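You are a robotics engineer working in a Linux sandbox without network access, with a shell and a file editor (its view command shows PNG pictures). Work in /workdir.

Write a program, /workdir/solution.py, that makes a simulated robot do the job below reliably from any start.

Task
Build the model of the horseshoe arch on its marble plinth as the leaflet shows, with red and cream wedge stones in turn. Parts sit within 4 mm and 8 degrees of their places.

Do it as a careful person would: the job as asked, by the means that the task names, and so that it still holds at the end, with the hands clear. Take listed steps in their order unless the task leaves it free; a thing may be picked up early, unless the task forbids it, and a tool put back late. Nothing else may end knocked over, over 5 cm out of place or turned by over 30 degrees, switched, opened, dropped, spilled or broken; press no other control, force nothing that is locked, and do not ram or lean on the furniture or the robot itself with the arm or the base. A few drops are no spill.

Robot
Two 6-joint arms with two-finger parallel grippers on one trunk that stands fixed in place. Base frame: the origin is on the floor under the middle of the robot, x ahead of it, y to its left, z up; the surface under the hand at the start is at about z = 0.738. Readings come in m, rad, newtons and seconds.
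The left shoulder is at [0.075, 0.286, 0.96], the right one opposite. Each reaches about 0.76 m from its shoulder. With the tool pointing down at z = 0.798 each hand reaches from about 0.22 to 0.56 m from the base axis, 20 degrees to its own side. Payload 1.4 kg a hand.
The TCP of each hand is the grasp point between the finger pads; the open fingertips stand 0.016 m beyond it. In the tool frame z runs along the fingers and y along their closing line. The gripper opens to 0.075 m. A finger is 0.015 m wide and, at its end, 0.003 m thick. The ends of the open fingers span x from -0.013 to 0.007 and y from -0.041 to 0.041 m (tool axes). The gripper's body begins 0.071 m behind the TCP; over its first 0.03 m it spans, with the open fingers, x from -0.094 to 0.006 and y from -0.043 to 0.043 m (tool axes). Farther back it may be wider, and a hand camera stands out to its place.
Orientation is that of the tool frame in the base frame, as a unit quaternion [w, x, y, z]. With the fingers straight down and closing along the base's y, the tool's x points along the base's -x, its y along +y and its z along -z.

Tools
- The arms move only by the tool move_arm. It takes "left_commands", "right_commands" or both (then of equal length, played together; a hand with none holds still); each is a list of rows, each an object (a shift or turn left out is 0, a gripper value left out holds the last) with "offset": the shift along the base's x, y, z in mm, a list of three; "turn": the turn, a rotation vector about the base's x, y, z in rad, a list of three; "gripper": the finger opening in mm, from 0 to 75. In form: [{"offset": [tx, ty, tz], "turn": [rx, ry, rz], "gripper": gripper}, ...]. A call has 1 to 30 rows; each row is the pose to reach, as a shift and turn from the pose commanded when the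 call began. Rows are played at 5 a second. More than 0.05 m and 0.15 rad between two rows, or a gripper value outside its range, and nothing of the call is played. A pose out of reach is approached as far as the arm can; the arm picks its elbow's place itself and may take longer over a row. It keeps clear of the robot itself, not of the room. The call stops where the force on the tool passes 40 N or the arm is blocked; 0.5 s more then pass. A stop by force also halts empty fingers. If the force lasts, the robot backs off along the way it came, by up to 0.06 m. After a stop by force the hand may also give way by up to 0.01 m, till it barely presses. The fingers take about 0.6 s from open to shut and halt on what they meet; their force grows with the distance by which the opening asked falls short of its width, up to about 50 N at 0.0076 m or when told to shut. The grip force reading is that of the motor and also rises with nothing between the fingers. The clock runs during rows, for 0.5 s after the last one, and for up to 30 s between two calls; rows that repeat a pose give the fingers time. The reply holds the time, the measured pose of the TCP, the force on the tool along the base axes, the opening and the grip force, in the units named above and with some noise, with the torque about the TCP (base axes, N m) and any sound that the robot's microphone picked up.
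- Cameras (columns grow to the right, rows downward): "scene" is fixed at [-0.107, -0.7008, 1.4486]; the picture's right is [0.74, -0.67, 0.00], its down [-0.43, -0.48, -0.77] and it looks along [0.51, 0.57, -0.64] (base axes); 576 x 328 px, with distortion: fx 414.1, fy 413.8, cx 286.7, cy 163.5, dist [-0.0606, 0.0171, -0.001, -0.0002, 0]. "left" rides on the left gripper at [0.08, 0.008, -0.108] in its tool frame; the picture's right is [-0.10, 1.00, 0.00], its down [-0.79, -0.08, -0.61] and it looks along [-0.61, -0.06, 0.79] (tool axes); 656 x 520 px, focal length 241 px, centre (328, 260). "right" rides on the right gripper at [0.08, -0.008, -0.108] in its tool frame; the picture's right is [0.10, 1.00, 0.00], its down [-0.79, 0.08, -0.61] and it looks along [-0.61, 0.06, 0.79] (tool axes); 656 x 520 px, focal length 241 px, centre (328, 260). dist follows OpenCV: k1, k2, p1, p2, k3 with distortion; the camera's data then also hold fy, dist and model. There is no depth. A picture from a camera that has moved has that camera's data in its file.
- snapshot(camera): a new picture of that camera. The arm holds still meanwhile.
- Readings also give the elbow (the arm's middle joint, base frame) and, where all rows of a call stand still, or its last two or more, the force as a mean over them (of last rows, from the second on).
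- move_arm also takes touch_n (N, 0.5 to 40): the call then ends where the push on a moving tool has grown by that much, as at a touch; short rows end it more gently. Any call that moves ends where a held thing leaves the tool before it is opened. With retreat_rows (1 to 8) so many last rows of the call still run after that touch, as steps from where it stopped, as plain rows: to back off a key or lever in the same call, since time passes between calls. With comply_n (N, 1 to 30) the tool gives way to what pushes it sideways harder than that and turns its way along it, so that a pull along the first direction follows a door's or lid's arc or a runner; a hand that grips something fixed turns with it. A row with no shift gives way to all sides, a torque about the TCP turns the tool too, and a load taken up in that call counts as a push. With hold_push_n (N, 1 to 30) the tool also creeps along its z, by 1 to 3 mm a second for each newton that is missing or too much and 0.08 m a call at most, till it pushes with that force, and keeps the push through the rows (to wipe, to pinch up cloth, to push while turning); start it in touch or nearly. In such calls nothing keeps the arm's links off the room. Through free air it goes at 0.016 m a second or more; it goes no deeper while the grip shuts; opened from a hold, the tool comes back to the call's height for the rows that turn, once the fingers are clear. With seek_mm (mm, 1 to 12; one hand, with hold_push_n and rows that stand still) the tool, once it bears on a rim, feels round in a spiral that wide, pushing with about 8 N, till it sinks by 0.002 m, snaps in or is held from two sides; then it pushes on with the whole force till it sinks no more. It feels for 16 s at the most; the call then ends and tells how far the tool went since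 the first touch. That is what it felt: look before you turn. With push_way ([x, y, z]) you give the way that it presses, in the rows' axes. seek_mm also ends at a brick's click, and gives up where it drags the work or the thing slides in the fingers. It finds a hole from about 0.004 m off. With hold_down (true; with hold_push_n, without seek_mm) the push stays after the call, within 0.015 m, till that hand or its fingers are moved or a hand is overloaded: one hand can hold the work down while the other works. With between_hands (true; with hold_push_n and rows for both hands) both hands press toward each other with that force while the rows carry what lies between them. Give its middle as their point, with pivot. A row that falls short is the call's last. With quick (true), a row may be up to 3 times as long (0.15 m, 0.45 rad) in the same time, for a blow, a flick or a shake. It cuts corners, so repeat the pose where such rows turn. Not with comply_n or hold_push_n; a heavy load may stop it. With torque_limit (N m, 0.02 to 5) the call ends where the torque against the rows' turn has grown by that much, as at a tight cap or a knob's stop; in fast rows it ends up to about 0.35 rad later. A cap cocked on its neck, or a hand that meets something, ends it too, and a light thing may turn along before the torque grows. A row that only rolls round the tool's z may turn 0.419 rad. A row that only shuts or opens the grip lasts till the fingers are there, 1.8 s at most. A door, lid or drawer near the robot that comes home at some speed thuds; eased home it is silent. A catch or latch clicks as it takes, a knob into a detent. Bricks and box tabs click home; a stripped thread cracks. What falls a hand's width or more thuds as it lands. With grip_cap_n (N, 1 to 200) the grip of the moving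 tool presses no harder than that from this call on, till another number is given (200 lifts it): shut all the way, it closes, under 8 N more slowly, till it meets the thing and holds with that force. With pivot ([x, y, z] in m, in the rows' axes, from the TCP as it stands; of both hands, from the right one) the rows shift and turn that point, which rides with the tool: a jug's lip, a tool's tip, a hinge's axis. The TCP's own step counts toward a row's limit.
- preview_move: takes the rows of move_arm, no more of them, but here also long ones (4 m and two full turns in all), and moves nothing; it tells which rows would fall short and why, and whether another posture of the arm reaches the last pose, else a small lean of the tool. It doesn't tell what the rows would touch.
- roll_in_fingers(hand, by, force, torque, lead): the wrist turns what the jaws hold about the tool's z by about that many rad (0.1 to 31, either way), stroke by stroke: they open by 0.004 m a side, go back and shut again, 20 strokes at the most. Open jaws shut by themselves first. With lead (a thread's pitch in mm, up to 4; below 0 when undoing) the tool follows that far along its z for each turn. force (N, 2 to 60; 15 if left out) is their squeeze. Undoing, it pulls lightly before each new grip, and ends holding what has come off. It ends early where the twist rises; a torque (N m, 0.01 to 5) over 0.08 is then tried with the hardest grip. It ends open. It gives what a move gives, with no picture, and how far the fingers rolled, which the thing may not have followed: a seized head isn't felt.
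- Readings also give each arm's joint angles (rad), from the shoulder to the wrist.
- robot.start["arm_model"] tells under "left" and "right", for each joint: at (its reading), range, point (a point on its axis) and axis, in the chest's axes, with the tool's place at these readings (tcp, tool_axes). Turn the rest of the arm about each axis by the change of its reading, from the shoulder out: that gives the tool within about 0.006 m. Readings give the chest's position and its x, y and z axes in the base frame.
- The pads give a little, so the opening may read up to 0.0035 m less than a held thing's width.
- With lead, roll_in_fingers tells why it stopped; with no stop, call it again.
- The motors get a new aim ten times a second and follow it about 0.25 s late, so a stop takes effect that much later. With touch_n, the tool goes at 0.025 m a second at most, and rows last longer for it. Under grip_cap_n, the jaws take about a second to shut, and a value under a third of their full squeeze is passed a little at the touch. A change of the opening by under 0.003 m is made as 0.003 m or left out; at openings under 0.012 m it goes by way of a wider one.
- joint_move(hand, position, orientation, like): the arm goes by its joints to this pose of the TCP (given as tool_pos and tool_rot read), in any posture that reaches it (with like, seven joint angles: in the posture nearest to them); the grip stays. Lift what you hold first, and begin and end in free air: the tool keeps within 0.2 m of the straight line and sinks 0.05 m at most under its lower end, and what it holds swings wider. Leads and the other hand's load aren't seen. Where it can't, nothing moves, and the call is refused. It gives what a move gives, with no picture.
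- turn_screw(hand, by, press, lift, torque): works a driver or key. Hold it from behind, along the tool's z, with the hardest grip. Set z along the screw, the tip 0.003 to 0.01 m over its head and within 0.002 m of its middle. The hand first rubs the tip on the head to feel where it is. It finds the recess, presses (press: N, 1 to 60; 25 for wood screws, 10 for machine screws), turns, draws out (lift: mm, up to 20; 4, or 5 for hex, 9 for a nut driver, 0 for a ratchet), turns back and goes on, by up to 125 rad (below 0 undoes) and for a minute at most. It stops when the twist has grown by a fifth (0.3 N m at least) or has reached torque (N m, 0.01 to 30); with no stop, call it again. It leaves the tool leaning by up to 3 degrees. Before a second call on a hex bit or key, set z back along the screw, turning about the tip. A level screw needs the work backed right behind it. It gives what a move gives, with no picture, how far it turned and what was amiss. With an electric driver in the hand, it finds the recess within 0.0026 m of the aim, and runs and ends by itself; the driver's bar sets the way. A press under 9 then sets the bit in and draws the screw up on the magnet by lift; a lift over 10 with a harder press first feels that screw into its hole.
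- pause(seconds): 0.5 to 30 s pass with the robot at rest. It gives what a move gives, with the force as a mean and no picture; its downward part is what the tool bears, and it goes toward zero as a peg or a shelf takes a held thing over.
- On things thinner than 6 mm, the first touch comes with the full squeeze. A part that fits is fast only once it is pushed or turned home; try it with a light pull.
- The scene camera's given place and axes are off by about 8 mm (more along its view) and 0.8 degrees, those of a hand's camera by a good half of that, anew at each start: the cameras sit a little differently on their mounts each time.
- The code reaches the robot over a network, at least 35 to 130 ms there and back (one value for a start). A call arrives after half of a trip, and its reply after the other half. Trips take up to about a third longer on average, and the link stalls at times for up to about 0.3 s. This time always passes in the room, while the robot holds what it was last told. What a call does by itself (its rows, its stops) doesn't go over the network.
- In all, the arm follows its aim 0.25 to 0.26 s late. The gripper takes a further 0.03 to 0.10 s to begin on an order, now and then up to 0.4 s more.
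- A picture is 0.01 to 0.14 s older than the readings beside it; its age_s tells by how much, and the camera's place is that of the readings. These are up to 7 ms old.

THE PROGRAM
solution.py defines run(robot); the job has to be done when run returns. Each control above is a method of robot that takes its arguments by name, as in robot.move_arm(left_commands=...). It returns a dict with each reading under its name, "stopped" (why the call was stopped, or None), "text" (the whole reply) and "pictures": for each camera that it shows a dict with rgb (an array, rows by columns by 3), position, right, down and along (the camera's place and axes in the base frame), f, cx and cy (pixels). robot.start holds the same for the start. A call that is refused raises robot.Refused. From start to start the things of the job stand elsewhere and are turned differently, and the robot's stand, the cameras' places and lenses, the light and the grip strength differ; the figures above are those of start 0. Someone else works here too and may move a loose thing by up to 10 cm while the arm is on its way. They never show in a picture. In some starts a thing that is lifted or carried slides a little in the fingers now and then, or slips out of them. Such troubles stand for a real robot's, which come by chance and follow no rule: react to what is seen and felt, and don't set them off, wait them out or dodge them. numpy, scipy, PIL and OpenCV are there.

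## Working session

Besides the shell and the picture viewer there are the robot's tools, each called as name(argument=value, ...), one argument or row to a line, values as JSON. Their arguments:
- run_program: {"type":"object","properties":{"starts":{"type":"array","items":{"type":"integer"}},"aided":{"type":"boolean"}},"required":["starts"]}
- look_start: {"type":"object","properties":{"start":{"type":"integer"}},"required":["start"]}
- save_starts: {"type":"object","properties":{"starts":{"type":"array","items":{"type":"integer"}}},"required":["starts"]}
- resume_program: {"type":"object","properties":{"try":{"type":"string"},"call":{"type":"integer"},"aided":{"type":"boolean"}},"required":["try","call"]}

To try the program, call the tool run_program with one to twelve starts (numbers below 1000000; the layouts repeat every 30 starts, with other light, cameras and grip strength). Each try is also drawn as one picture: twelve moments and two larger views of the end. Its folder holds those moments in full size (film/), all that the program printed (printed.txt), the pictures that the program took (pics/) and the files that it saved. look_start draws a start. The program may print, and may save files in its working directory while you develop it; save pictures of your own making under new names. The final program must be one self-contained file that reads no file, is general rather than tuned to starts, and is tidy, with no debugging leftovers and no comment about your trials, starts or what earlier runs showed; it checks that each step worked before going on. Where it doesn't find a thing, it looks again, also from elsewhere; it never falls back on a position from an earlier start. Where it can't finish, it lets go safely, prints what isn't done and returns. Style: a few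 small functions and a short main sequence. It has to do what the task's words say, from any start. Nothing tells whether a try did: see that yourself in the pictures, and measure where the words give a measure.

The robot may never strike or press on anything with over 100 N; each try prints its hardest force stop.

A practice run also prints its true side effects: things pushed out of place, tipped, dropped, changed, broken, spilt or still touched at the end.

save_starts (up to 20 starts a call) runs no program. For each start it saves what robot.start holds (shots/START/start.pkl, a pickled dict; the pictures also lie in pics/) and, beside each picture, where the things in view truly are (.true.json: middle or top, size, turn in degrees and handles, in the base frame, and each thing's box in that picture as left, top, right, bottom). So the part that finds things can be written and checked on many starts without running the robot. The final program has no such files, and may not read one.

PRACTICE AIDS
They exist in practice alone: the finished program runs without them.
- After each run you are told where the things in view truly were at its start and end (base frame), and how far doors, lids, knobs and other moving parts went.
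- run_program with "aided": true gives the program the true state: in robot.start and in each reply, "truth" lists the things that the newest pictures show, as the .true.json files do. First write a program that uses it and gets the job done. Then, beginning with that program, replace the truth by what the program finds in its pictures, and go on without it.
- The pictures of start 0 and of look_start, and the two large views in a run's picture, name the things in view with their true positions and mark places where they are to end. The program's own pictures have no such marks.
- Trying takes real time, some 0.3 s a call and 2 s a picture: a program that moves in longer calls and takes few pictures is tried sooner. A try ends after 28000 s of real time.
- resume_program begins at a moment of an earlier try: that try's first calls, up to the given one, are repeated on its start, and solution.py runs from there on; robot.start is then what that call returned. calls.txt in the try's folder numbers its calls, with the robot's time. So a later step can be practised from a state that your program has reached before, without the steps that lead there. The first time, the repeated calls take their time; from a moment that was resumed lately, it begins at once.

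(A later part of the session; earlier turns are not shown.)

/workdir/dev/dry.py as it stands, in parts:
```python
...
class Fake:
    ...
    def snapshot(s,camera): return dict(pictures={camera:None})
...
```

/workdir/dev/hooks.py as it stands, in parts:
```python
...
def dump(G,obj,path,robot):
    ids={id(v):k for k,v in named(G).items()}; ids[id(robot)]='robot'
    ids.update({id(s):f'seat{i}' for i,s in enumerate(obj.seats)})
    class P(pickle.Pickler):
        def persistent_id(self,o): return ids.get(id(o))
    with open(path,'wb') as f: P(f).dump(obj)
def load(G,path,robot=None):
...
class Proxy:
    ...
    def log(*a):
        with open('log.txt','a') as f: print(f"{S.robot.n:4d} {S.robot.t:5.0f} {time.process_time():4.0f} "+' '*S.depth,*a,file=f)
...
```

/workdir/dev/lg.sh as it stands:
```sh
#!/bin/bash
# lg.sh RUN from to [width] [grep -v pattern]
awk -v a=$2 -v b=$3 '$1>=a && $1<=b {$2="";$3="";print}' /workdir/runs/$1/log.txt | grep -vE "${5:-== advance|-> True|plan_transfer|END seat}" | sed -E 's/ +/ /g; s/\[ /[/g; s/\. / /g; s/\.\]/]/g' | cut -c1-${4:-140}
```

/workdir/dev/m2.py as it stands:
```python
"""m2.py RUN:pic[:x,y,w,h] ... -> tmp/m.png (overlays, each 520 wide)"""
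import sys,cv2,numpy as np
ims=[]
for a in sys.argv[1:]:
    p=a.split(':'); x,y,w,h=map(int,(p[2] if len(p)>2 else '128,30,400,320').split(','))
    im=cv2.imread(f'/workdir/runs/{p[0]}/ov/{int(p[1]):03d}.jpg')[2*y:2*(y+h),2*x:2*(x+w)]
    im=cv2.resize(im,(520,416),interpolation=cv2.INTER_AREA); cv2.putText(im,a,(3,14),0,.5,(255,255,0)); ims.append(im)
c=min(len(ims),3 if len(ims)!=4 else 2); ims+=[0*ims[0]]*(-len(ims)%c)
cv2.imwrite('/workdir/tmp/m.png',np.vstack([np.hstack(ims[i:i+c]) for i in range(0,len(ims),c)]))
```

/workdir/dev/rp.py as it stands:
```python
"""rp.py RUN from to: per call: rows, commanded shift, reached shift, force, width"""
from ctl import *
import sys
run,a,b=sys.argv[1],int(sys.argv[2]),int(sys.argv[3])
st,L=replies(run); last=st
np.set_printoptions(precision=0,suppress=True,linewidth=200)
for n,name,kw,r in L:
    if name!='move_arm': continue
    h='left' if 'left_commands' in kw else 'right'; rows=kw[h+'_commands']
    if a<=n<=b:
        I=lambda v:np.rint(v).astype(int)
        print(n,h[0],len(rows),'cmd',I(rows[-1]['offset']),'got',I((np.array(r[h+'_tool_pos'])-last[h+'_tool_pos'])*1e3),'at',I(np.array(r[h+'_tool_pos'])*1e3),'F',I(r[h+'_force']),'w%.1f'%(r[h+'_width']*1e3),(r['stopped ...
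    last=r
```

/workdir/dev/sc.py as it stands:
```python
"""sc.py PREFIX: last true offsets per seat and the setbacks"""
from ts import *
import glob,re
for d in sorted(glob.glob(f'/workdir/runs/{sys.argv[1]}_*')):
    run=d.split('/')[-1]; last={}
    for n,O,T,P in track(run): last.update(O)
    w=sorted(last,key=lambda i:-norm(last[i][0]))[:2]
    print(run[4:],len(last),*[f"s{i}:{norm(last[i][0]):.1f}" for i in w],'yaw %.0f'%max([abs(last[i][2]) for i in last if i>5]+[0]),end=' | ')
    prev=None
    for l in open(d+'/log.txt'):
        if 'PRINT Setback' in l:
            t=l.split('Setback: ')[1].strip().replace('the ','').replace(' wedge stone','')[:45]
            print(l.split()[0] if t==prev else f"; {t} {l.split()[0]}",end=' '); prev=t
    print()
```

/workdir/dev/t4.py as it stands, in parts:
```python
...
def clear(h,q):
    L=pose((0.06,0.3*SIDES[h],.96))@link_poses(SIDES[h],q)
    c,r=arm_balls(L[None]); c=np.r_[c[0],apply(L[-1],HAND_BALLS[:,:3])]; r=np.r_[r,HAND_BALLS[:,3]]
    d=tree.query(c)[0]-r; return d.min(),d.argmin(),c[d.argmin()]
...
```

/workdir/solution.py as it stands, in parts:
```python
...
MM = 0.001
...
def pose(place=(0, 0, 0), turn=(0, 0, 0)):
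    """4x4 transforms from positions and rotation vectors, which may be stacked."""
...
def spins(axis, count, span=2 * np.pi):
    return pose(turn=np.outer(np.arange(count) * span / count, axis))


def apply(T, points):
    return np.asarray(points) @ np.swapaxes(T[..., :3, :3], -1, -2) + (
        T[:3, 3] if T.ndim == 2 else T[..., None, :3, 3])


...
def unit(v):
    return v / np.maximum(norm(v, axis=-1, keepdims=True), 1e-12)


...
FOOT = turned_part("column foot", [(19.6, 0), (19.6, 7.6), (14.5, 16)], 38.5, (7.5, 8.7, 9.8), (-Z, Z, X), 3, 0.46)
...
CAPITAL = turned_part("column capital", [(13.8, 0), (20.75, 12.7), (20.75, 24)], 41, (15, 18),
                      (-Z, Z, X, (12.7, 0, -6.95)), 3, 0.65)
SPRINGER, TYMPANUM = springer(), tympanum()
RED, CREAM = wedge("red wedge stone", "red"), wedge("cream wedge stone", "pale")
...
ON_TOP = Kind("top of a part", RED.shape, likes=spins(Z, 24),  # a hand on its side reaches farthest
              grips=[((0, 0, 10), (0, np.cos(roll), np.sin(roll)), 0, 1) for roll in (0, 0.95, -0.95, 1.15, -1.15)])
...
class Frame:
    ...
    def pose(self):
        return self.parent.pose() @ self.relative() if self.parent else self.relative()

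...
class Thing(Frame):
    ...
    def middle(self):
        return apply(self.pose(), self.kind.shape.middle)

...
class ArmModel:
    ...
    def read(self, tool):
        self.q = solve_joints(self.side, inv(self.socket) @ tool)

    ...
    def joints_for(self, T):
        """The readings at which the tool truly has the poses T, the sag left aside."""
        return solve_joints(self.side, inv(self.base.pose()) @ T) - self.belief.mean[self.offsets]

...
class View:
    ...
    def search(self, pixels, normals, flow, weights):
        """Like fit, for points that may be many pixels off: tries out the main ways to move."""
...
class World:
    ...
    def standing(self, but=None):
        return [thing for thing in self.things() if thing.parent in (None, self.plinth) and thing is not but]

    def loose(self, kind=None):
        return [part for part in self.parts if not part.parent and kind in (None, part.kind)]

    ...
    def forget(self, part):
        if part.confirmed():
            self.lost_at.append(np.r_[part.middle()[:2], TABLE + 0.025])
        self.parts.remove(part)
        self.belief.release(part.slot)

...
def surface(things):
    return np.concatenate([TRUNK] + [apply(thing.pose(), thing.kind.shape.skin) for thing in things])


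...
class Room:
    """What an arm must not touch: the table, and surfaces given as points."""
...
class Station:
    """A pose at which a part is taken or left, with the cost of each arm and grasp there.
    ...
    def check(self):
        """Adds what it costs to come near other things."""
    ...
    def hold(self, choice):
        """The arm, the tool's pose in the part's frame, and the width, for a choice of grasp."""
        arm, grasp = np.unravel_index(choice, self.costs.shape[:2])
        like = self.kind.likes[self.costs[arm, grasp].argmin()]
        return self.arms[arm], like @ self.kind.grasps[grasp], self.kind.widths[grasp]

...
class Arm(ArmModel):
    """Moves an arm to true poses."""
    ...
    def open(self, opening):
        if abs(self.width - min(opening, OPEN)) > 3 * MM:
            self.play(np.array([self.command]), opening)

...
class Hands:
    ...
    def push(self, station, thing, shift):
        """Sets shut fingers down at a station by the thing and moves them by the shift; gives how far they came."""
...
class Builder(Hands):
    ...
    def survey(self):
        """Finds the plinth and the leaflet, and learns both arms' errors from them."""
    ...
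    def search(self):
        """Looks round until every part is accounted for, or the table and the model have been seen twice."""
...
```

run_program(
  starts=[65,1056,1003],
  aided=true,
)

```text
start 65: the program ran to its end; ended at 992 s after 436 calls; force stops 0; side effects: none; picture: runs/048_start65/film.png
truly, at the start (base frame, m): marble plinth middle [0.584, -0.007, 0.83], turned -85.0 degrees; column foot middle [0.685, -0.041, 0.758], turned -113.0 degrees; column shaft middle [0.683, 0.13, 0.785], turned 67.0 degrees; column capital middle [0.579, 0.254, 0.762], turned 169.0 degrees; springer block middle [0.664, 0.337, 0.768], turned -134.0 degrees; column foot middle [0.765, -0.161, 0.758], turned 139.0 degrees; column shaft middle [0.577, -0.399, 0.785], turned 70.0 degrees; column capital middle [0.793, -0.328, 0.762], turned -138.0 degrees; springer block middle [0.646, -0.321, 0.768], turned 53.0 degrees; tympanum panel middle [0.421, 0.298, 0.794], turned -87.0 degrees; red wedge stone middle [0.436, 0.184, 0.762], turned -92.0 degrees; cream wedge stone middle [0.559, -0.195, 0.762], turned -119.0 degrees; red wedge stone middle [0.658, 0.204, 0.762], turned -112.0 degrees; cream wedge stone middle [0.572, -0.319, 0.762], turned -88.0 degrees; red wedge stone middle [0.477, -0.052, 0.762], turned -55.0 degrees; cream wedge stone middle [0.446, 0.106, 0.762], turned -103.0 degrees
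truly, at the end (base frame, m): marble plinth middle [0.476, -0.015, 0.83], turned -86.0 degrees; column foot middle [0.482, -0.087, 0.78], turned -130.0 degrees; column shaft middle [0.683, 0.13, 0.785], turned 67.0 degrees; column capital middle [0.579, 0.254, 0.762], turned 169.0 degrees; springer block middle [0.664, 0.337, 0.768], turned -134.0 degrees; column foot middle [0.722, -0.089, 0.758], turned 143.0 degrees; column shaft middle [0.577, -0.399, 0.785], turned 70.0 degrees; column capital middle [0.778, -0.325, 0.767], turned -109.0 degrees; springer block middle [0.623, -0.322, 0.768], turned 55.0 degrees; tympanum panel middle [0.421, 0.298, 0.794], turned -87.0 degrees; red wedge stone middle [0.436, 0.184, 0.762], turned -92.0 degrees; cream wedge stone middle [0.559, -0.195, 0.762], turned -119.0 degrees; red wedge stone middle [0.658, 0.204, 0.762], turned -112.0 degrees; cream wedge stone middle [0.572, -0.319, 0.762], turned -88.0 degrees; red wedge stone middle [0.62, -0.233, 0.762], turned 1.0 degrees; cream wedge stone middle [0.505, 0.293, 0.762], turned 2.0 degrees
5 setbacks; calls 436 pics 95 cpu 151 MB 458 real 964; stopped by dev

start 1056: the program ran to its end; ended at 287 s after 109 calls; force stops 0; side effects: none; picture: runs/048_start1056/film.png
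truly, at the start (base frame, m): marble plinth middle [0.298, 0.542, 0.829], turned -55.0 degrees; column foot middle [0.007, 0.788, 0.757], turned 140.0 degrees; column shaft middle [0.131, 0.738, 0.784], turned -84.0 degrees; column capital middle [0.348, 0.662, 0.761], turned 49.0 degrees; springer block middle [0.214, 1.009, 0.767], turned 46.0 degrees; column foot middle [0.553, 0.33, 0.757], turned 40.0 degrees; column shaft middle [0.615, 0.509, 0.784], turned 179.0 degrees; column capital middle [0.504, 0.527, 0.761], turned -43.0 degrees; springer block middle [0.654, 0.171, 0.767], turned 150.0 degrees; tympanum panel middle [0.055, 0.877, 0.793], turned -83.0 degrees; red wedge stone middle [0.039, 0.647, 0.761], turned -84.0 degrees; cream wedge stone middle [0.41, 0.392, 0.761], turned -53.0 degrees; red wedge stone middle [0.283, 0.789, 0.761], turned -44.0 degrees; cream wedge stone middle [0.369, 0.261, 0.761], turned -61.0 degrees; red wedge stone middle [0.222, 0.435, 0.761], turned -36.0 degrees; cream wedge stone middle [0.122, 0.64, 0.761], turned -48.0 degrees
truly, at the end (base frame, m): marble plinth middle [0.269, 0.536, 0.829], turned -64.0 degrees; column foot middle [0.238, 0.601, 0.779], turned 106.0 degrees; column shaft middle [0.131, 0.738, 0.784], turned -84.0 degrees; column capital middle [0.348, 0.662, 0.761], turned 49.0 degrees; springer block middle [0.213, 1.007, 0.767], turned 46.0 degrees; column foot middle [0.553, 0.33, 0.757], turned 40.0 degrees; column shaft middle [0.615, 0.509, 0.784], turned 179.0 degrees; column capital middle [0.504, 0.527, 0.761], turned -43.0 degrees; springer block middle [0.654, 0.171, 0.767], turned 150.0 degrees; tympanum panel middle [0.055, 0.877, 0.793], turned -83.0 degrees; red wedge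 stone middle [0.039, 0.647, 0.761], turned -84.0 degrees; cream wedge stone middle [0.41, 0.392, 0.761], turned -53.0 degrees; red wedge stone middle [0.283, 0.789, 0.761], turned -44.0 degrees; cream wedge stone middle [0.369, 0.261, 0.761], turned -61.0 degrees; red wedge stone middle [0.222, 0.435, 0.761], turned -36.0 degrees; cream wedge stone middle [0.122, 0.64, 0.761], turned -48.0 degrees
1 setbacks; calls 109 pics 30 cpu 90 MB 331 real 317; stopped by dev

start 1003: the program ran to its end; ended at 443 s after 192 calls; force stops 0; side effects: none; picture: runs/048_start1003/film.png
truly, at the start (base frame, m): marble plinth middle [0.616, -0.019, 0.829], turned -85.0 degrees; column foot middle [0.736, 0.162, 0.757], turned -142.0 degrees; column shaft middle [0.644, 0.174, 0.784], turned 10.0 degrees; column capital middle [0.675, 0.354, 0.761], turned 172.0 degrees; springer block middle [0.749, 0.401, 0.767], turned 144.0 degrees; column foot middle [0.648, -0.205, 0.757], turned 20.0 degrees; column shaft middle [0.515, -0.365, 0.784], turned 126.0 degrees; column capital middle [0.749, -0.197, 0.761], turned 33.0 degrees; springer block middle [0.645, -0.397, 0.767], turned 109.0 degrees; tympanum panel middle [0.467, 0.362, 0.794], turned -146.0 degrees; red wedge stone middle [0.479, 0.176, 0.762], turned -60.0 degrees; cream wedge stone middle [0.597, -0.272, 0.762], turned -103.0 degrees; red wedge stone middle [0.686, 0.268, 0.762], turned -56.0 degrees; cream wedge stone middle [0.57, -0.196, 0.762], turned -59.0 degrees; red wedge stone middle [0.503, -0.103, 0.762], turned -57.0 degrees; cream wedge stone middle [0.589, 0.195, 0.762], turned -78.0 degrees
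truly, at the end (base frame, m): marble plinth middle [0.509, -0.032, 0.829], turned -83.0 degrees; column foot middle [0.736, 0.162, 0.757], turned -142.0 degrees; column shaft middle [0.644, 0.174, 0.784], turned 10.0 degrees; column capital middle [0.675, 0.354, 0.761], turned 172.0 degrees; springer block middle [0.749, 0.401, 0.767], turned 144.0 degrees; column foot middle [0.518, -0.104, 0.779], turned 30.0 degrees; column shaft middle [0.515, -0.365, 0.784], turned 126.0 degrees; column capital middle [0.749, -0.197, 0.761], turned 33.0 degrees; springer block middle [0.645, -0.397, 0.767], turned 109.0 degrees; tympanum panel middle [0.467, 0.362, 0.794], turned -146.0 degrees; red wedge stone middle [0.479, 0.176, 0.762], turned -60.0 degrees; cream wedge stone middle [0.597, -0.272, 0.762], turned -103.0 degrees; red wedge stone middle [0.686, 0.268, 0.762], turned -56.0 degrees; cream wedge stone middle [0.57, -0.196, 0.762], turned -59.0 degrees; red wedge stone middle [0.579, -0.344, 0.762], turned -1.0 degrees; cream wedge stone middle [0.589, 0.195, 0.762], turned -78.0 degrees
0 setbacks; calls 192 pics 46 cpu 68 MB 247 real 433; stopped by dev
```

```bash
cd /workdir/dev; export OMP_NUM_THREADS=1; ./lg.sh 048_start65 25 440 130 "== advance|-> |plan_transfer|END seat|pic[0-9]|look_at|PRINT|plan_stand|draw_pl|fetch_sh|forget" ; echo;  ./lg.sh 048_start1056 25 440 130 "== advance|-> |plan_transfer|END seat|pic[0-9]|look_at|PRINT|plan_stand|draw_pl|fetch_sh|forget"
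```

```text
29 place St(cream [529 182 751]) 840 left tilt 26 grip [1.2 -0 5.3] w29 cost 3.2 q [16 46 91 24 99 15]
36 set_aside cream[455 105]
36 pick St(cream [455 105 751]) 11 left tilt 14 grip [0 0 4] w30 cost 1.6 q [26 51 80 53 78 -77]
44 place St(cream [517 290 751]) 840 left tilt 14 grip [-3.5 0.2 3 ] w29 cost 3.2 q [2 51 79 43 93 3]
51 set_aside red[483 -54]
51 pick St(red [483 -54 751]) 882 right tilt 28 grip [0 0 4] w30 cost 1.8 q [37 58 67 55 119 89]
60 place St(red [625 -238 751]) 1681 right tilt 28 grip [0.6 0.1 4.1] w30 cost 3.3 q [8 59 67 25 94 3]
67 pull_rod -0.072 [-35 -2 0]
85 pull_rod 0.072 [-35 -5 0]
103 pull_rod -0.072 [-35 -2 0]
123 pull_rod 0.072 [-35 -5 0]
143 pull_rod -0.072 [-35 2 0]
162 pull_rod 0.072 [-26 -2 0]
180 pull_rod 0.072 [-5 6 0]
201 pull_rod 0.072 [-5 6 0]
223 pull_rod -0.072 [-5 6 0]
227 find_plinth
243 pull_rod -0.072 [-33 -12 0]
264 pull_rod 0.072 [-32 -14 0]
281 pull_rod -0.072 [-32 -14 0]
301 pull_rod 0.072 [-28 -14 0]
320 shove foot[771 -168]
320 push St(top [774 -171 754]) foot[771 -168] [-71 71 0]
337 !! SETBACK the column foot had to be shoved
342 shove capital[796 -335]
342 push St(top [803 -335 762]) capital[796 -335] [-30 0 0]
355 !! SETBACK the column capital had to be shoved
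359 shove capital[797 -335]
359 push St(top [804 -335 762]) capital[797 -335] [-30 0 0]
371 !! SETBACK the column capital had to be shoved
375 shove capital[796 -336]
375 push St(top [803 -336 762]) capital[796 -336] [-100 0 0]
389 !! SETBACK the column capital had to be shoved
393 inspect []
393 arch
393 pick St(foot [708 -101 738]) 533 right tilt 42 grip [-4.8 -1.3 9.8] w38 cost 5.2 q [19 77 39 21 91 -2]
403 !! SETBACK the column foot was not between the fingers
407 inspect []
407 arch
407 pick St(foot [693 -46 738]) 472 right tilt 48 grip [0 0 9.8] w38 cost 4.4 q [21 75 45 12 77 -16]
417 place St(foot [488 -88 760]) 601 right tilt 48 grip [0.3 -0.6 10.4] w38 cost 3.9 q [30 32 126 -27 98 4]
421 advance_to right [0 0 130] [0 0 1000] 0.0035
423 advance_to right [0 0 20] [0 0 1000] 0.004

27 pull_rod 0.072 [-35 -5 0]
45 pull_rod 0.072 [-17 9 0]
63 shove springer[213 1014]
63 push St(top [213 1025 774]) springer[213 1014] [-0 -60 0]
76 !! SETBACK the springer block had to be shoved
80 inspect []
80 arch
80 pick St(foot [8 790 738]) 124 left tilt 24 grip [0 0 9.8] w38 cost 2.1 q [-109 53 83 39 69 92]
88 place St(foot [240 605 760]) 300 left tilt 24 grip [-0.1 -0.4 9.9] w38 cost 3.5 q [-77 27 126 22 69 91]
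92 advance_to left [0 0 130] [0 0 1000] 0.0035
94 advance_to left [0 0 2] [0 0 1000] 0.004
```

```bash
cd /workdir/dev; export OMP_NUM_THREADS=1; ./lg.sh 048_start65 67 245 110 "== advance|-> |plan_transfer|END seat|PRINT|plan_stand|draw_pl|fetch_sh|forget" | sed -E 's/off \[[^]]*\] \[[^]]*\]//' ; python rp.py 048_start65 108 160 | cut -c1-100
```

```text
67 pic24 r  w43.7 n18 mar 0.51/0.3 red 0.86/1.0 cre 0.82/1.0
67 pull_rod -0.072 [-35 -2 0]
70 pic25 l  w29.6 n18 mar 0.88/0.5 sha 0.83/0.8 foo 0.87/1.0
73 pic26 l  w29.6 n18 mar 0.49/0.8 sha 0.74/0.7 red 0.89/1.0
85 pic27 l  w29.8 n18 mar 0.82/0.6 sha 0.82/1.0 red 0.88/0.6
85 pull_rod 0.072 [-35 -5 0]
88 pic28 r  w29.6 n18 mar 0.83/0.5 foo 0.87/1.0 foo 0.84/1.0
91 pic29 r  w29.6 n18 mar 0.50/0.8 cre 0.70/0.4 foo 0.57/0.2
103 pic30 r  w29.8 n18 mar 0.84/0.6 foo 0.85/1.0 red 0.80/0.7
103 pull_rod -0.072 [-35 -2 0]
107 pic31 l  w29.8 n18 mar 0.79/0.8 cre 0.73/1.0 sha 0.76/1.0
110 pic32 l  w29.8 n18 mar 0.64/0.6 cre 0.91/1.0 red 0.82/1.0
123 pic33 l  w29.6 n18 mar 0.73/0.8 cre 0.84/1.0 red 0.74/1.0
123 pull_rod 0.072 [-35 -5 0]
127 pic34 r  w29.8 n18 mar 0.73/0.9 cre 0.76/0.9 foo 0.82/1.0
130 pic35 r  w29.8 n18 mar 0.56/0.5 foo 0.82/1.0 red 0.76/0.5
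143 pic36 r  w29.8 n18 mar 0.74/0.9 cre 0.68/0.3 red 0.85/0.3
143 pull_rod -0.072 [-35 2 0]
147 pic37 l  w29.6 n18 mar 0.83/0.9 cre 0.85/1.0 red 0.71/1.0
150 pic38 l  w29.6 n18 mar 0.71/0.5 cre 0.81/1.0 red 0.80/1.0
162 pic39 l  w29.6 n18 mar 0.83/0.9 red 0.71/1.0 cre 0.84/1.0
162 pull_rod 0.072 [-26 -2 0]
166 pic40 r  w29.8 n18 mar 0.73/0.8 cre 0.84/0.7 foo 0.84/1.0
169 pic41 r  w29.8 n18 mar 0.57/0.5 foo 0.79/1.0 foo 0.86/0.9
180 pic42 r  w29.8 n18 mar 0.74/0.9 cre 0.72/0.3 red 0.91/0.4
180 pull_rod 0.072 [-5 6 0]
182 pic43 r  w29.8 n18 mar 0.71/0.8 red 0.90/0.6 foo 0.82/1.0
185 pic44 r  w29.8 n18 mar 0.56/0.5 foo 0.81/1.0 red 0.86/0.7
201 pic45 r  w29.8 n18 mar 0.73/0.8 red 0.91/0.8 foo 0.82/1.0
201 pull_rod 0.072 [-5 6 0]
203 pic46 r  w29.8 n18 mar 0.73/0.8 red 0.91/0.5 foo 0.81/1.0
206 pic47 r  w29.8 n18 mar 0.64/0.5 foo 0.78/1.0 red 0.85/0.8
223 pic48 r  w29.8 n18 mar 0.75/0.8 red 0.90/0.8 foo 0.82/1.0
223 pull_rod -0.072 [-5 6 0]
227 find_plinth
227 pic49 l  w29.6 n18 mar 0.72/1.0 red 0.73/1.0 cre 0.76/1.0
230 pic50 l  w29.6 n18 mar 0.74/0.6 cre 0.87/1.0 sha 0.66/0.2
243 pic51 l  w29.8 n18 mar 0.76/0.9 cre 0.88/1.0 sha 0.73/1.0
243 pull_rod -0.072 [-33 -12 0]
245 pic52 l  w29.8 n18 mar 0.86/0.5 sha 0.86/1.0 red 0.84/0.5
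108 l 30 cmd [   3    0 -145] got [   2    1 -148] at [544  63 794] F [ 6 -9 -3] w29.8  
109 l 8 cmd [-2 -2 -1] got [-1 -2  0] at [543  61 793] F [-1  1  0] w29.8  
111 l 3 cmd [0 0 0] got [ 1 -1  1] at [544  60 794] F [ 1 -2  0] w5.7  
112 l 4 cmd [2 1 1] got [0 1 0] at [545  60 794] F [-1 -1  0] w5.7  
113 l 4 cmd [-12  -1   0] got [-2 -1  0] at [543  59 794] F [11 -6 -1] w5.9  
114 l 4 cmd [-7  0 -4] got [-1  0  0] at [542  60 794] F [ 9 -5  0] w5.9  
115 l 4 cmd [-7  0 -4] got [-6  0  0] at [536  60 794] F [ 7 -3  0] w5.9  
116 l 4 cmd [-9  0 -2] got [-6  1  0] at [530  60 794] F [ 7 -3  0] w5.9  
117 l 4 cmd [-9  0 -2] got [-6  0  0] at [524  61 794] F [ 9 -2  0] w5.7  
118 l 4 cmd [-9  0 -2] got [-7  0  0] at [516  60 795] F [ 8 -3  0] w5.7  
119 l 4 cmd [-4  0 -1] got [-4 -1  0] at [512  60 795] F [9 0 1] w5.7  
120 l 6 cmd [24  1 16] got [2 0 0] at [514  60 795] F [ 4 -4 -2] w5.7  
121 l 1 cmd [0 0 0] got [-1  2 -1] at [513  62 793] F [ 2 -1  0] w29.6  
122 l 20 cmd [ -1   0 147] got [ -2   1 144] at [512  62 938] F [ 1 -1  0] w29.6  
124 l 30 cmd [-321  428  102] got [-321  429  105] at [ 191  491 1043] F [-3 -2 -3] w29.6  
125 l 1 cmd [-4 -1  1] got [-4 -1  0] at [ 188  490 1043] F [2 1 1] w29.6  
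126 r 19 cmd [ 349  444 -103] got [ 349  442 -100] at [538 -79 944] F [-4 -1 -1] w29.8  
128 r 30 cmd [   1   -2 -143] got [   0    0 -148] at [538 -79 797] F [-6 -1  2] w29.8  
129 r 8 cmd [-1  2 -3] got [0 1 0] at [538 -78 797] F [ 5  1 -2] w29.8  
131 r 3 cmd [0 0 0] got [0 0 0] at [538 -78 797] F [6 1 0] w5.7  
132 r 4 cmd [ 1 -2  2] got [ 0 -1 -1] at [539 -78 797] F [-2  0  0] w5.7  
133 r 6 cmd [-12  -2   0] got [-1  0  1] at [538 -78 798] F [8 3 0] w5.9  
134 r 4 cmd [-11   0  -4] got [-6  0 -1] at [532 -78 797] F [7 2 1] w5.7  
135 r 4 cmd [-12  -1  -2] got [-6 -3 -1] at [525 -81 797] F [7 2 0] w5.7  
136 r 4 cmd [-12  -1  -2] got [-8 -3  0] at [518 -84 796] F [7 0 0] w5.9  
137 r 4 cmd [-12  -1  -1] got [-8 -3 -1] at [509 -87 796] F [3 1 2] w5.9  
138 r 4 cmd [-4  0 -1] got [-1  0  0] at [508 -87 796] F [ 5 -1  0] w5.9  
139 r 4 cmd [-4  0 -1] got [-2 -1 -1] at [506 -88 796] F [2 0 2] w5.9  
140 r 6 cmd [34 -5 12] got [ 3 -2  1] at [509 -90 797] F [-1  1 -3] w5.9  
141 r 1 cmd [0 0 0] got [-1  1  0] at [508 -89 796] F [1 0 0] w29.8  
142 r 20 cmd [ -1   1 144] got [ -3   1 144] at [506 -88 940] F [8 2 1] w29.8  
144 r 18 cmd [-317 -434  103] got [-316 -434  107] at [ 190 -522 1046] F [ 2 -1  1] w29.8  
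145 l 30 cmd [ 322 -433  -97] got [ 322 -433  -94] at [509  57 949] F [ 0 -1  3] w29.6  
146 l 1 cmd [ 0  0 -6] got [ -1  -1 -10] at [508  56 939] F [-4  6 -2] w29.6  
148 l 30 cmd [   2    0 -145] got [   2    0 -146] at [510  56 793] F [ 1 -2 -1] w29.6  
149 l 8 cmd [-1 -2 -1] got [ 0 -1  1] at [510  55 794] F [ 0  0 -1] w29.6  
151 l 3 cmd [0 0 0] got [ 0 -1  0] at [510  54 794] F [-1  1  0] w5.9  
152 l 4 cmd [1 1 1] got [0 1 0] at [510  55 794] F [0 0 0] w5.9  
153 l 4 cmd [-12   1   0] got [-1 -1  0] at [509  54 794] F [ 8 -4 -1] w6.1  
154 l 4 cmd [-8  2 -4] got [-4  1  0] at [505  55 794] F [ 8 -4  1] w5.9  
155 l 4 cmd [-9  2 -3] got [-5  1  0] at [500  56 794] F [ 7 -2 -1] w5.9  
156 l 4 cmd [-9  2 -2] got [-6  1  0] at [494  57 794] F [ 9 -4  1] w5.9  
157 l 4 cmd [-9  2 -2] got [-7  1  0] at [487  57 794] F [2 3 1] w5.7  
158 l 4 cmd [-9  1 -1] got [-9  0  0] at [478  57 794] F [ 8 -3  0] w5.7  
159 l 6 cmd [23 -6 13] got [ 2 -1  0] at [481  56 795] F [ 2 -4 -1] w5.7  
160 l 1 cmd [0 0 0] got [-1  0  0] at [480  56 794] F [ 2 -2 -1] w29.6  
```

```bash
cd /workdir/dev; export OMP_NUM_THREADS=1; python rp.py 048_start65 186 200 | cut -c1-100;  python rp.py 048_start65 222 320 | cut -c1-100 | grep -E " (30|3|1|19|20) cmd"; python m2.py 048_start65:48:0,0,656,520 048_start65:49:0,0,656,520 048_start65:51:0,0,656,520 048_start65:52:0,0,656,520
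```

```text
186 r 3 cmd [0 0 0] got [1 0 0] at [482 -92 797] F [0 0 0] w5.9  
187 r 4 cmd [ 0 -1  2] got [ 1 -1  0] at [482 -93 798] F [1 1 0] w5.9  
188 r 4 cmd [-5  6  0] got [-1  3  0] at [481 -91 798] F [ 4 -1  0] w5.9  
189 r 4 cmd [-5  3  0] got [0 0 0] at [481 -91 798] F [ 3 -1 -1] w5.9  
190 r 4 cmd [-4  3  0] got [-1  0  0] at [480 -90 798] F [ 0 -1 -2] w5.9  
191 r 4 cmd [-4  3  0] got [0 1 1] at [480 -90 798] F [12 -2 -2] w5.9  
192 r 4 cmd [-4  2  0] got [0 0 0] at [480 -90 798] F [ 5 -2  0] w5.9  
193 r 4 cmd [-3  2  0] got [-1  0  0] at [480 -90 798] F [ 0 -4  1] w5.9  
194 r 4 cmd [-3  2  0] got [0 0 0] at [479 -89 798] F [ 3 -3  0] w5.9  
195 r 4 cmd [-3  2  0] got [0 0 0] at [479 -89 798] F [ 7 -4  0] w5.9  
196 r 4 cmd [-3  2  0] got [0 0 0] at [479 -89 798] F [ 6 -4  1] w5.9  
197 r 4 cmd [-2  1  0] got [0 0 0] at [479 -89 798] F [ 6 -5  0] w5.9  
198 r 6 cmd [ 32 -22  -2] got [ 3 -3  0] at [481 -92 798] F [-4  0  0] w5.9  
199 r 1 cmd [0 0 0] got [-1  0  0] at [481 -92 797] F [1 0 0] w29.8  
200 r 20 cmd [ -1   1 144] got [ -2   3 143] at [479 -89 940] F [7 0 2] w29.8  
222 r 20 cmd [ -1   1 144] got [ -3   3 141] at [477 -89 937] F [-1  0 -1] w29.8  
225 l 30 cmd [ 290 -435  -96] got [ 289 -437  -95] at [476  53 948] F [-5  6 -1] w29.6  
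226 l 1 cmd [ 0  0 -6] got [ 1  0 -4] at [477  53 945] F [-1  0  0] w29.6  
228 l 30 cmd [  72   31 -147] got [  71   33 -152] at [548  86 793] F [-2  0  0] w29.6  
231 l 3 cmd [0 0 0] got [-1  0  0] at [547  83 794] F [0 1 2] w5.9  
241 l 1 cmd [0 0 0] got [-1  1 -1] at [545  86 793] F [ 0 -1  1] w29.8  
242 l 20 cmd [ -2   0 145] got [ -2   3 143] at [544  88 936] F [-8  7 -2] w29.8  
246 l 30 cmd [   1    2 -141] got [   1    2 -148] at [542  87 781] F [ 3 -1 -1] w29.8  
249 l 3 cmd [0 0 0] got [0 0 0] at [541  86 782] F [ 1 -1  0] w5.7  
262 l 1 cmd [0 0 0] got [-2 -2 -1] at [509  85 781] F [ 2 -1 -1] w29.8  
263 l 19 cmd [ -1  -1 140] got [ -2  -1 140] at [507  84 921] F [-2  0  0] w29.8  
265 l 19 cmd [-322  406  120] got [-320  404  120] at [ 187  488 1040] F [-1  0 -4] w29.8  
266 r 20 cmd [ 350  463 -102] got [348 461 -99] at [539 -61 946] F [-3 -2  0] w29.8  
268 r 30 cmd [   1   -1 -143] got [   1    1 -146] at [541 -60 800] F [10  2 -2] w29.8  
271 r 3 cmd [0 0 0] got [ 0  0 -1] at [539 -58 797] F [-2  0  0] w5.7  
279 r 1 cmd [0 0 0] got [-1 -1 -1] at [510 -73 796] F [ 0  0 -1] w29.6  
280 r 20 cmd [ -1   1 144] got [ -1   0 143] at [510 -73 939] F [3 0 1] w29.6  
283 l 30 cmd [ 324 -414  -98] got [ 323 -414  -91] at [509  75 949] F [ 2 -1  1] w29.8  
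284 l 1 cmd [ 0  0 -6] got [ 0  0 -6] at [509  75 943] F [0 1 0] w29.8  
286 l 30 cmd [   2    0 -146] got [   1    1 -152] at [510  76 791] F [-5  6  2] w29.8  
289 l 3 cmd [0 0 0] got [0 0 1] at [510  73 794] F [0 0 0] w5.9  
299 l 1 cmd [0 0 0] got [-2  0  0] at [479  70 794] F [ 1 -2 -1] w29.6  
300 l 20 cmd [ -1   0 146] got [  0   1 144] at [479  71 938] F [-5  6 -3] w29.6  
302 l 30 cmd [-288  422  101] got [-288  420  104] at [ 191  491 1042] F [2 3 2] w29.6  
303 l 1 cmd [-4  0  1] got [-4 -1  1] at [ 187  491 1043] F [2 2 1] w29.6  
304 r 19 cmd [ 315  449 -104] got [ 313  449 -103] at [504 -74 943] F [-9 -3 -2] w29.6  
306 r 30 cmd [   2   -1 -143] got [   2    0 -145] at [506 -74 797] F [-3  0 -2] w29.6  
309 r 3 cmd [0 0 0] got [0 0 0] at [505 -72 796] F [1 0 0] w5.9  
318 r 1 cmd [0 0 0] got [-1 -1  0] at [477 -86 796] F [2 1 0] w29.8  
319 r 20 cmd [ -1   1 143] got [ -2   0 142] at [475 -86 938] F [ 0  1 -2] w29.8  
```

View /workdir/tmp/m.png

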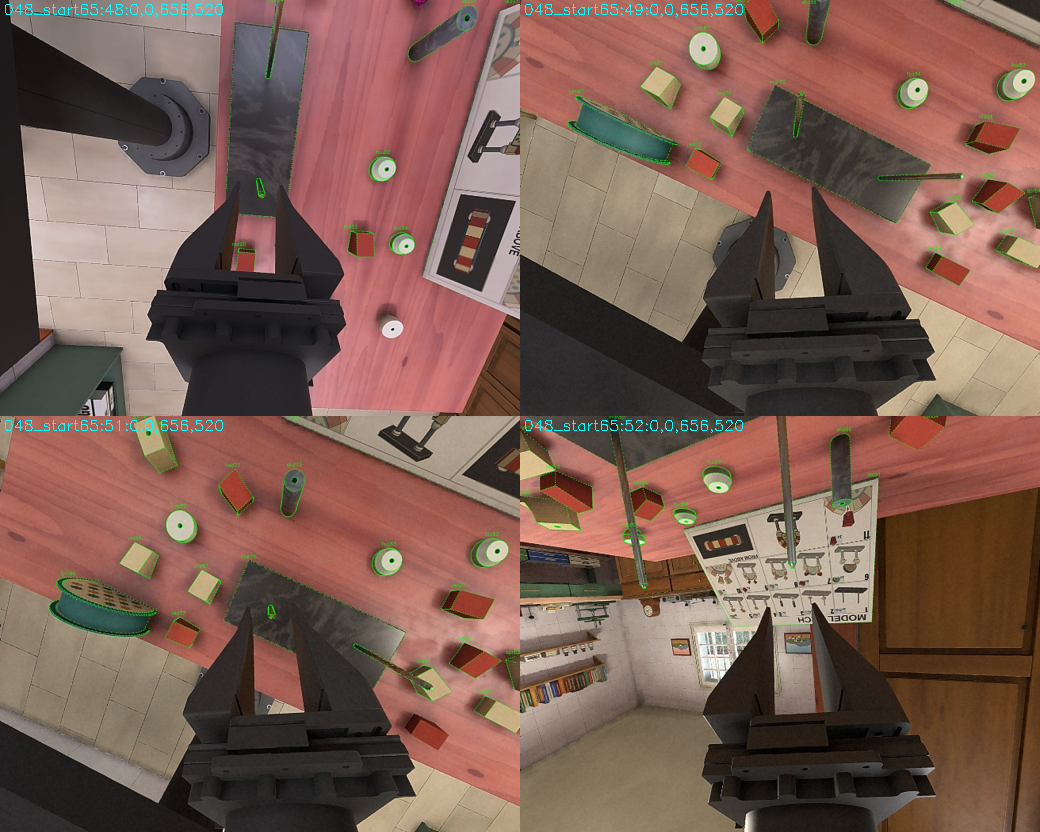

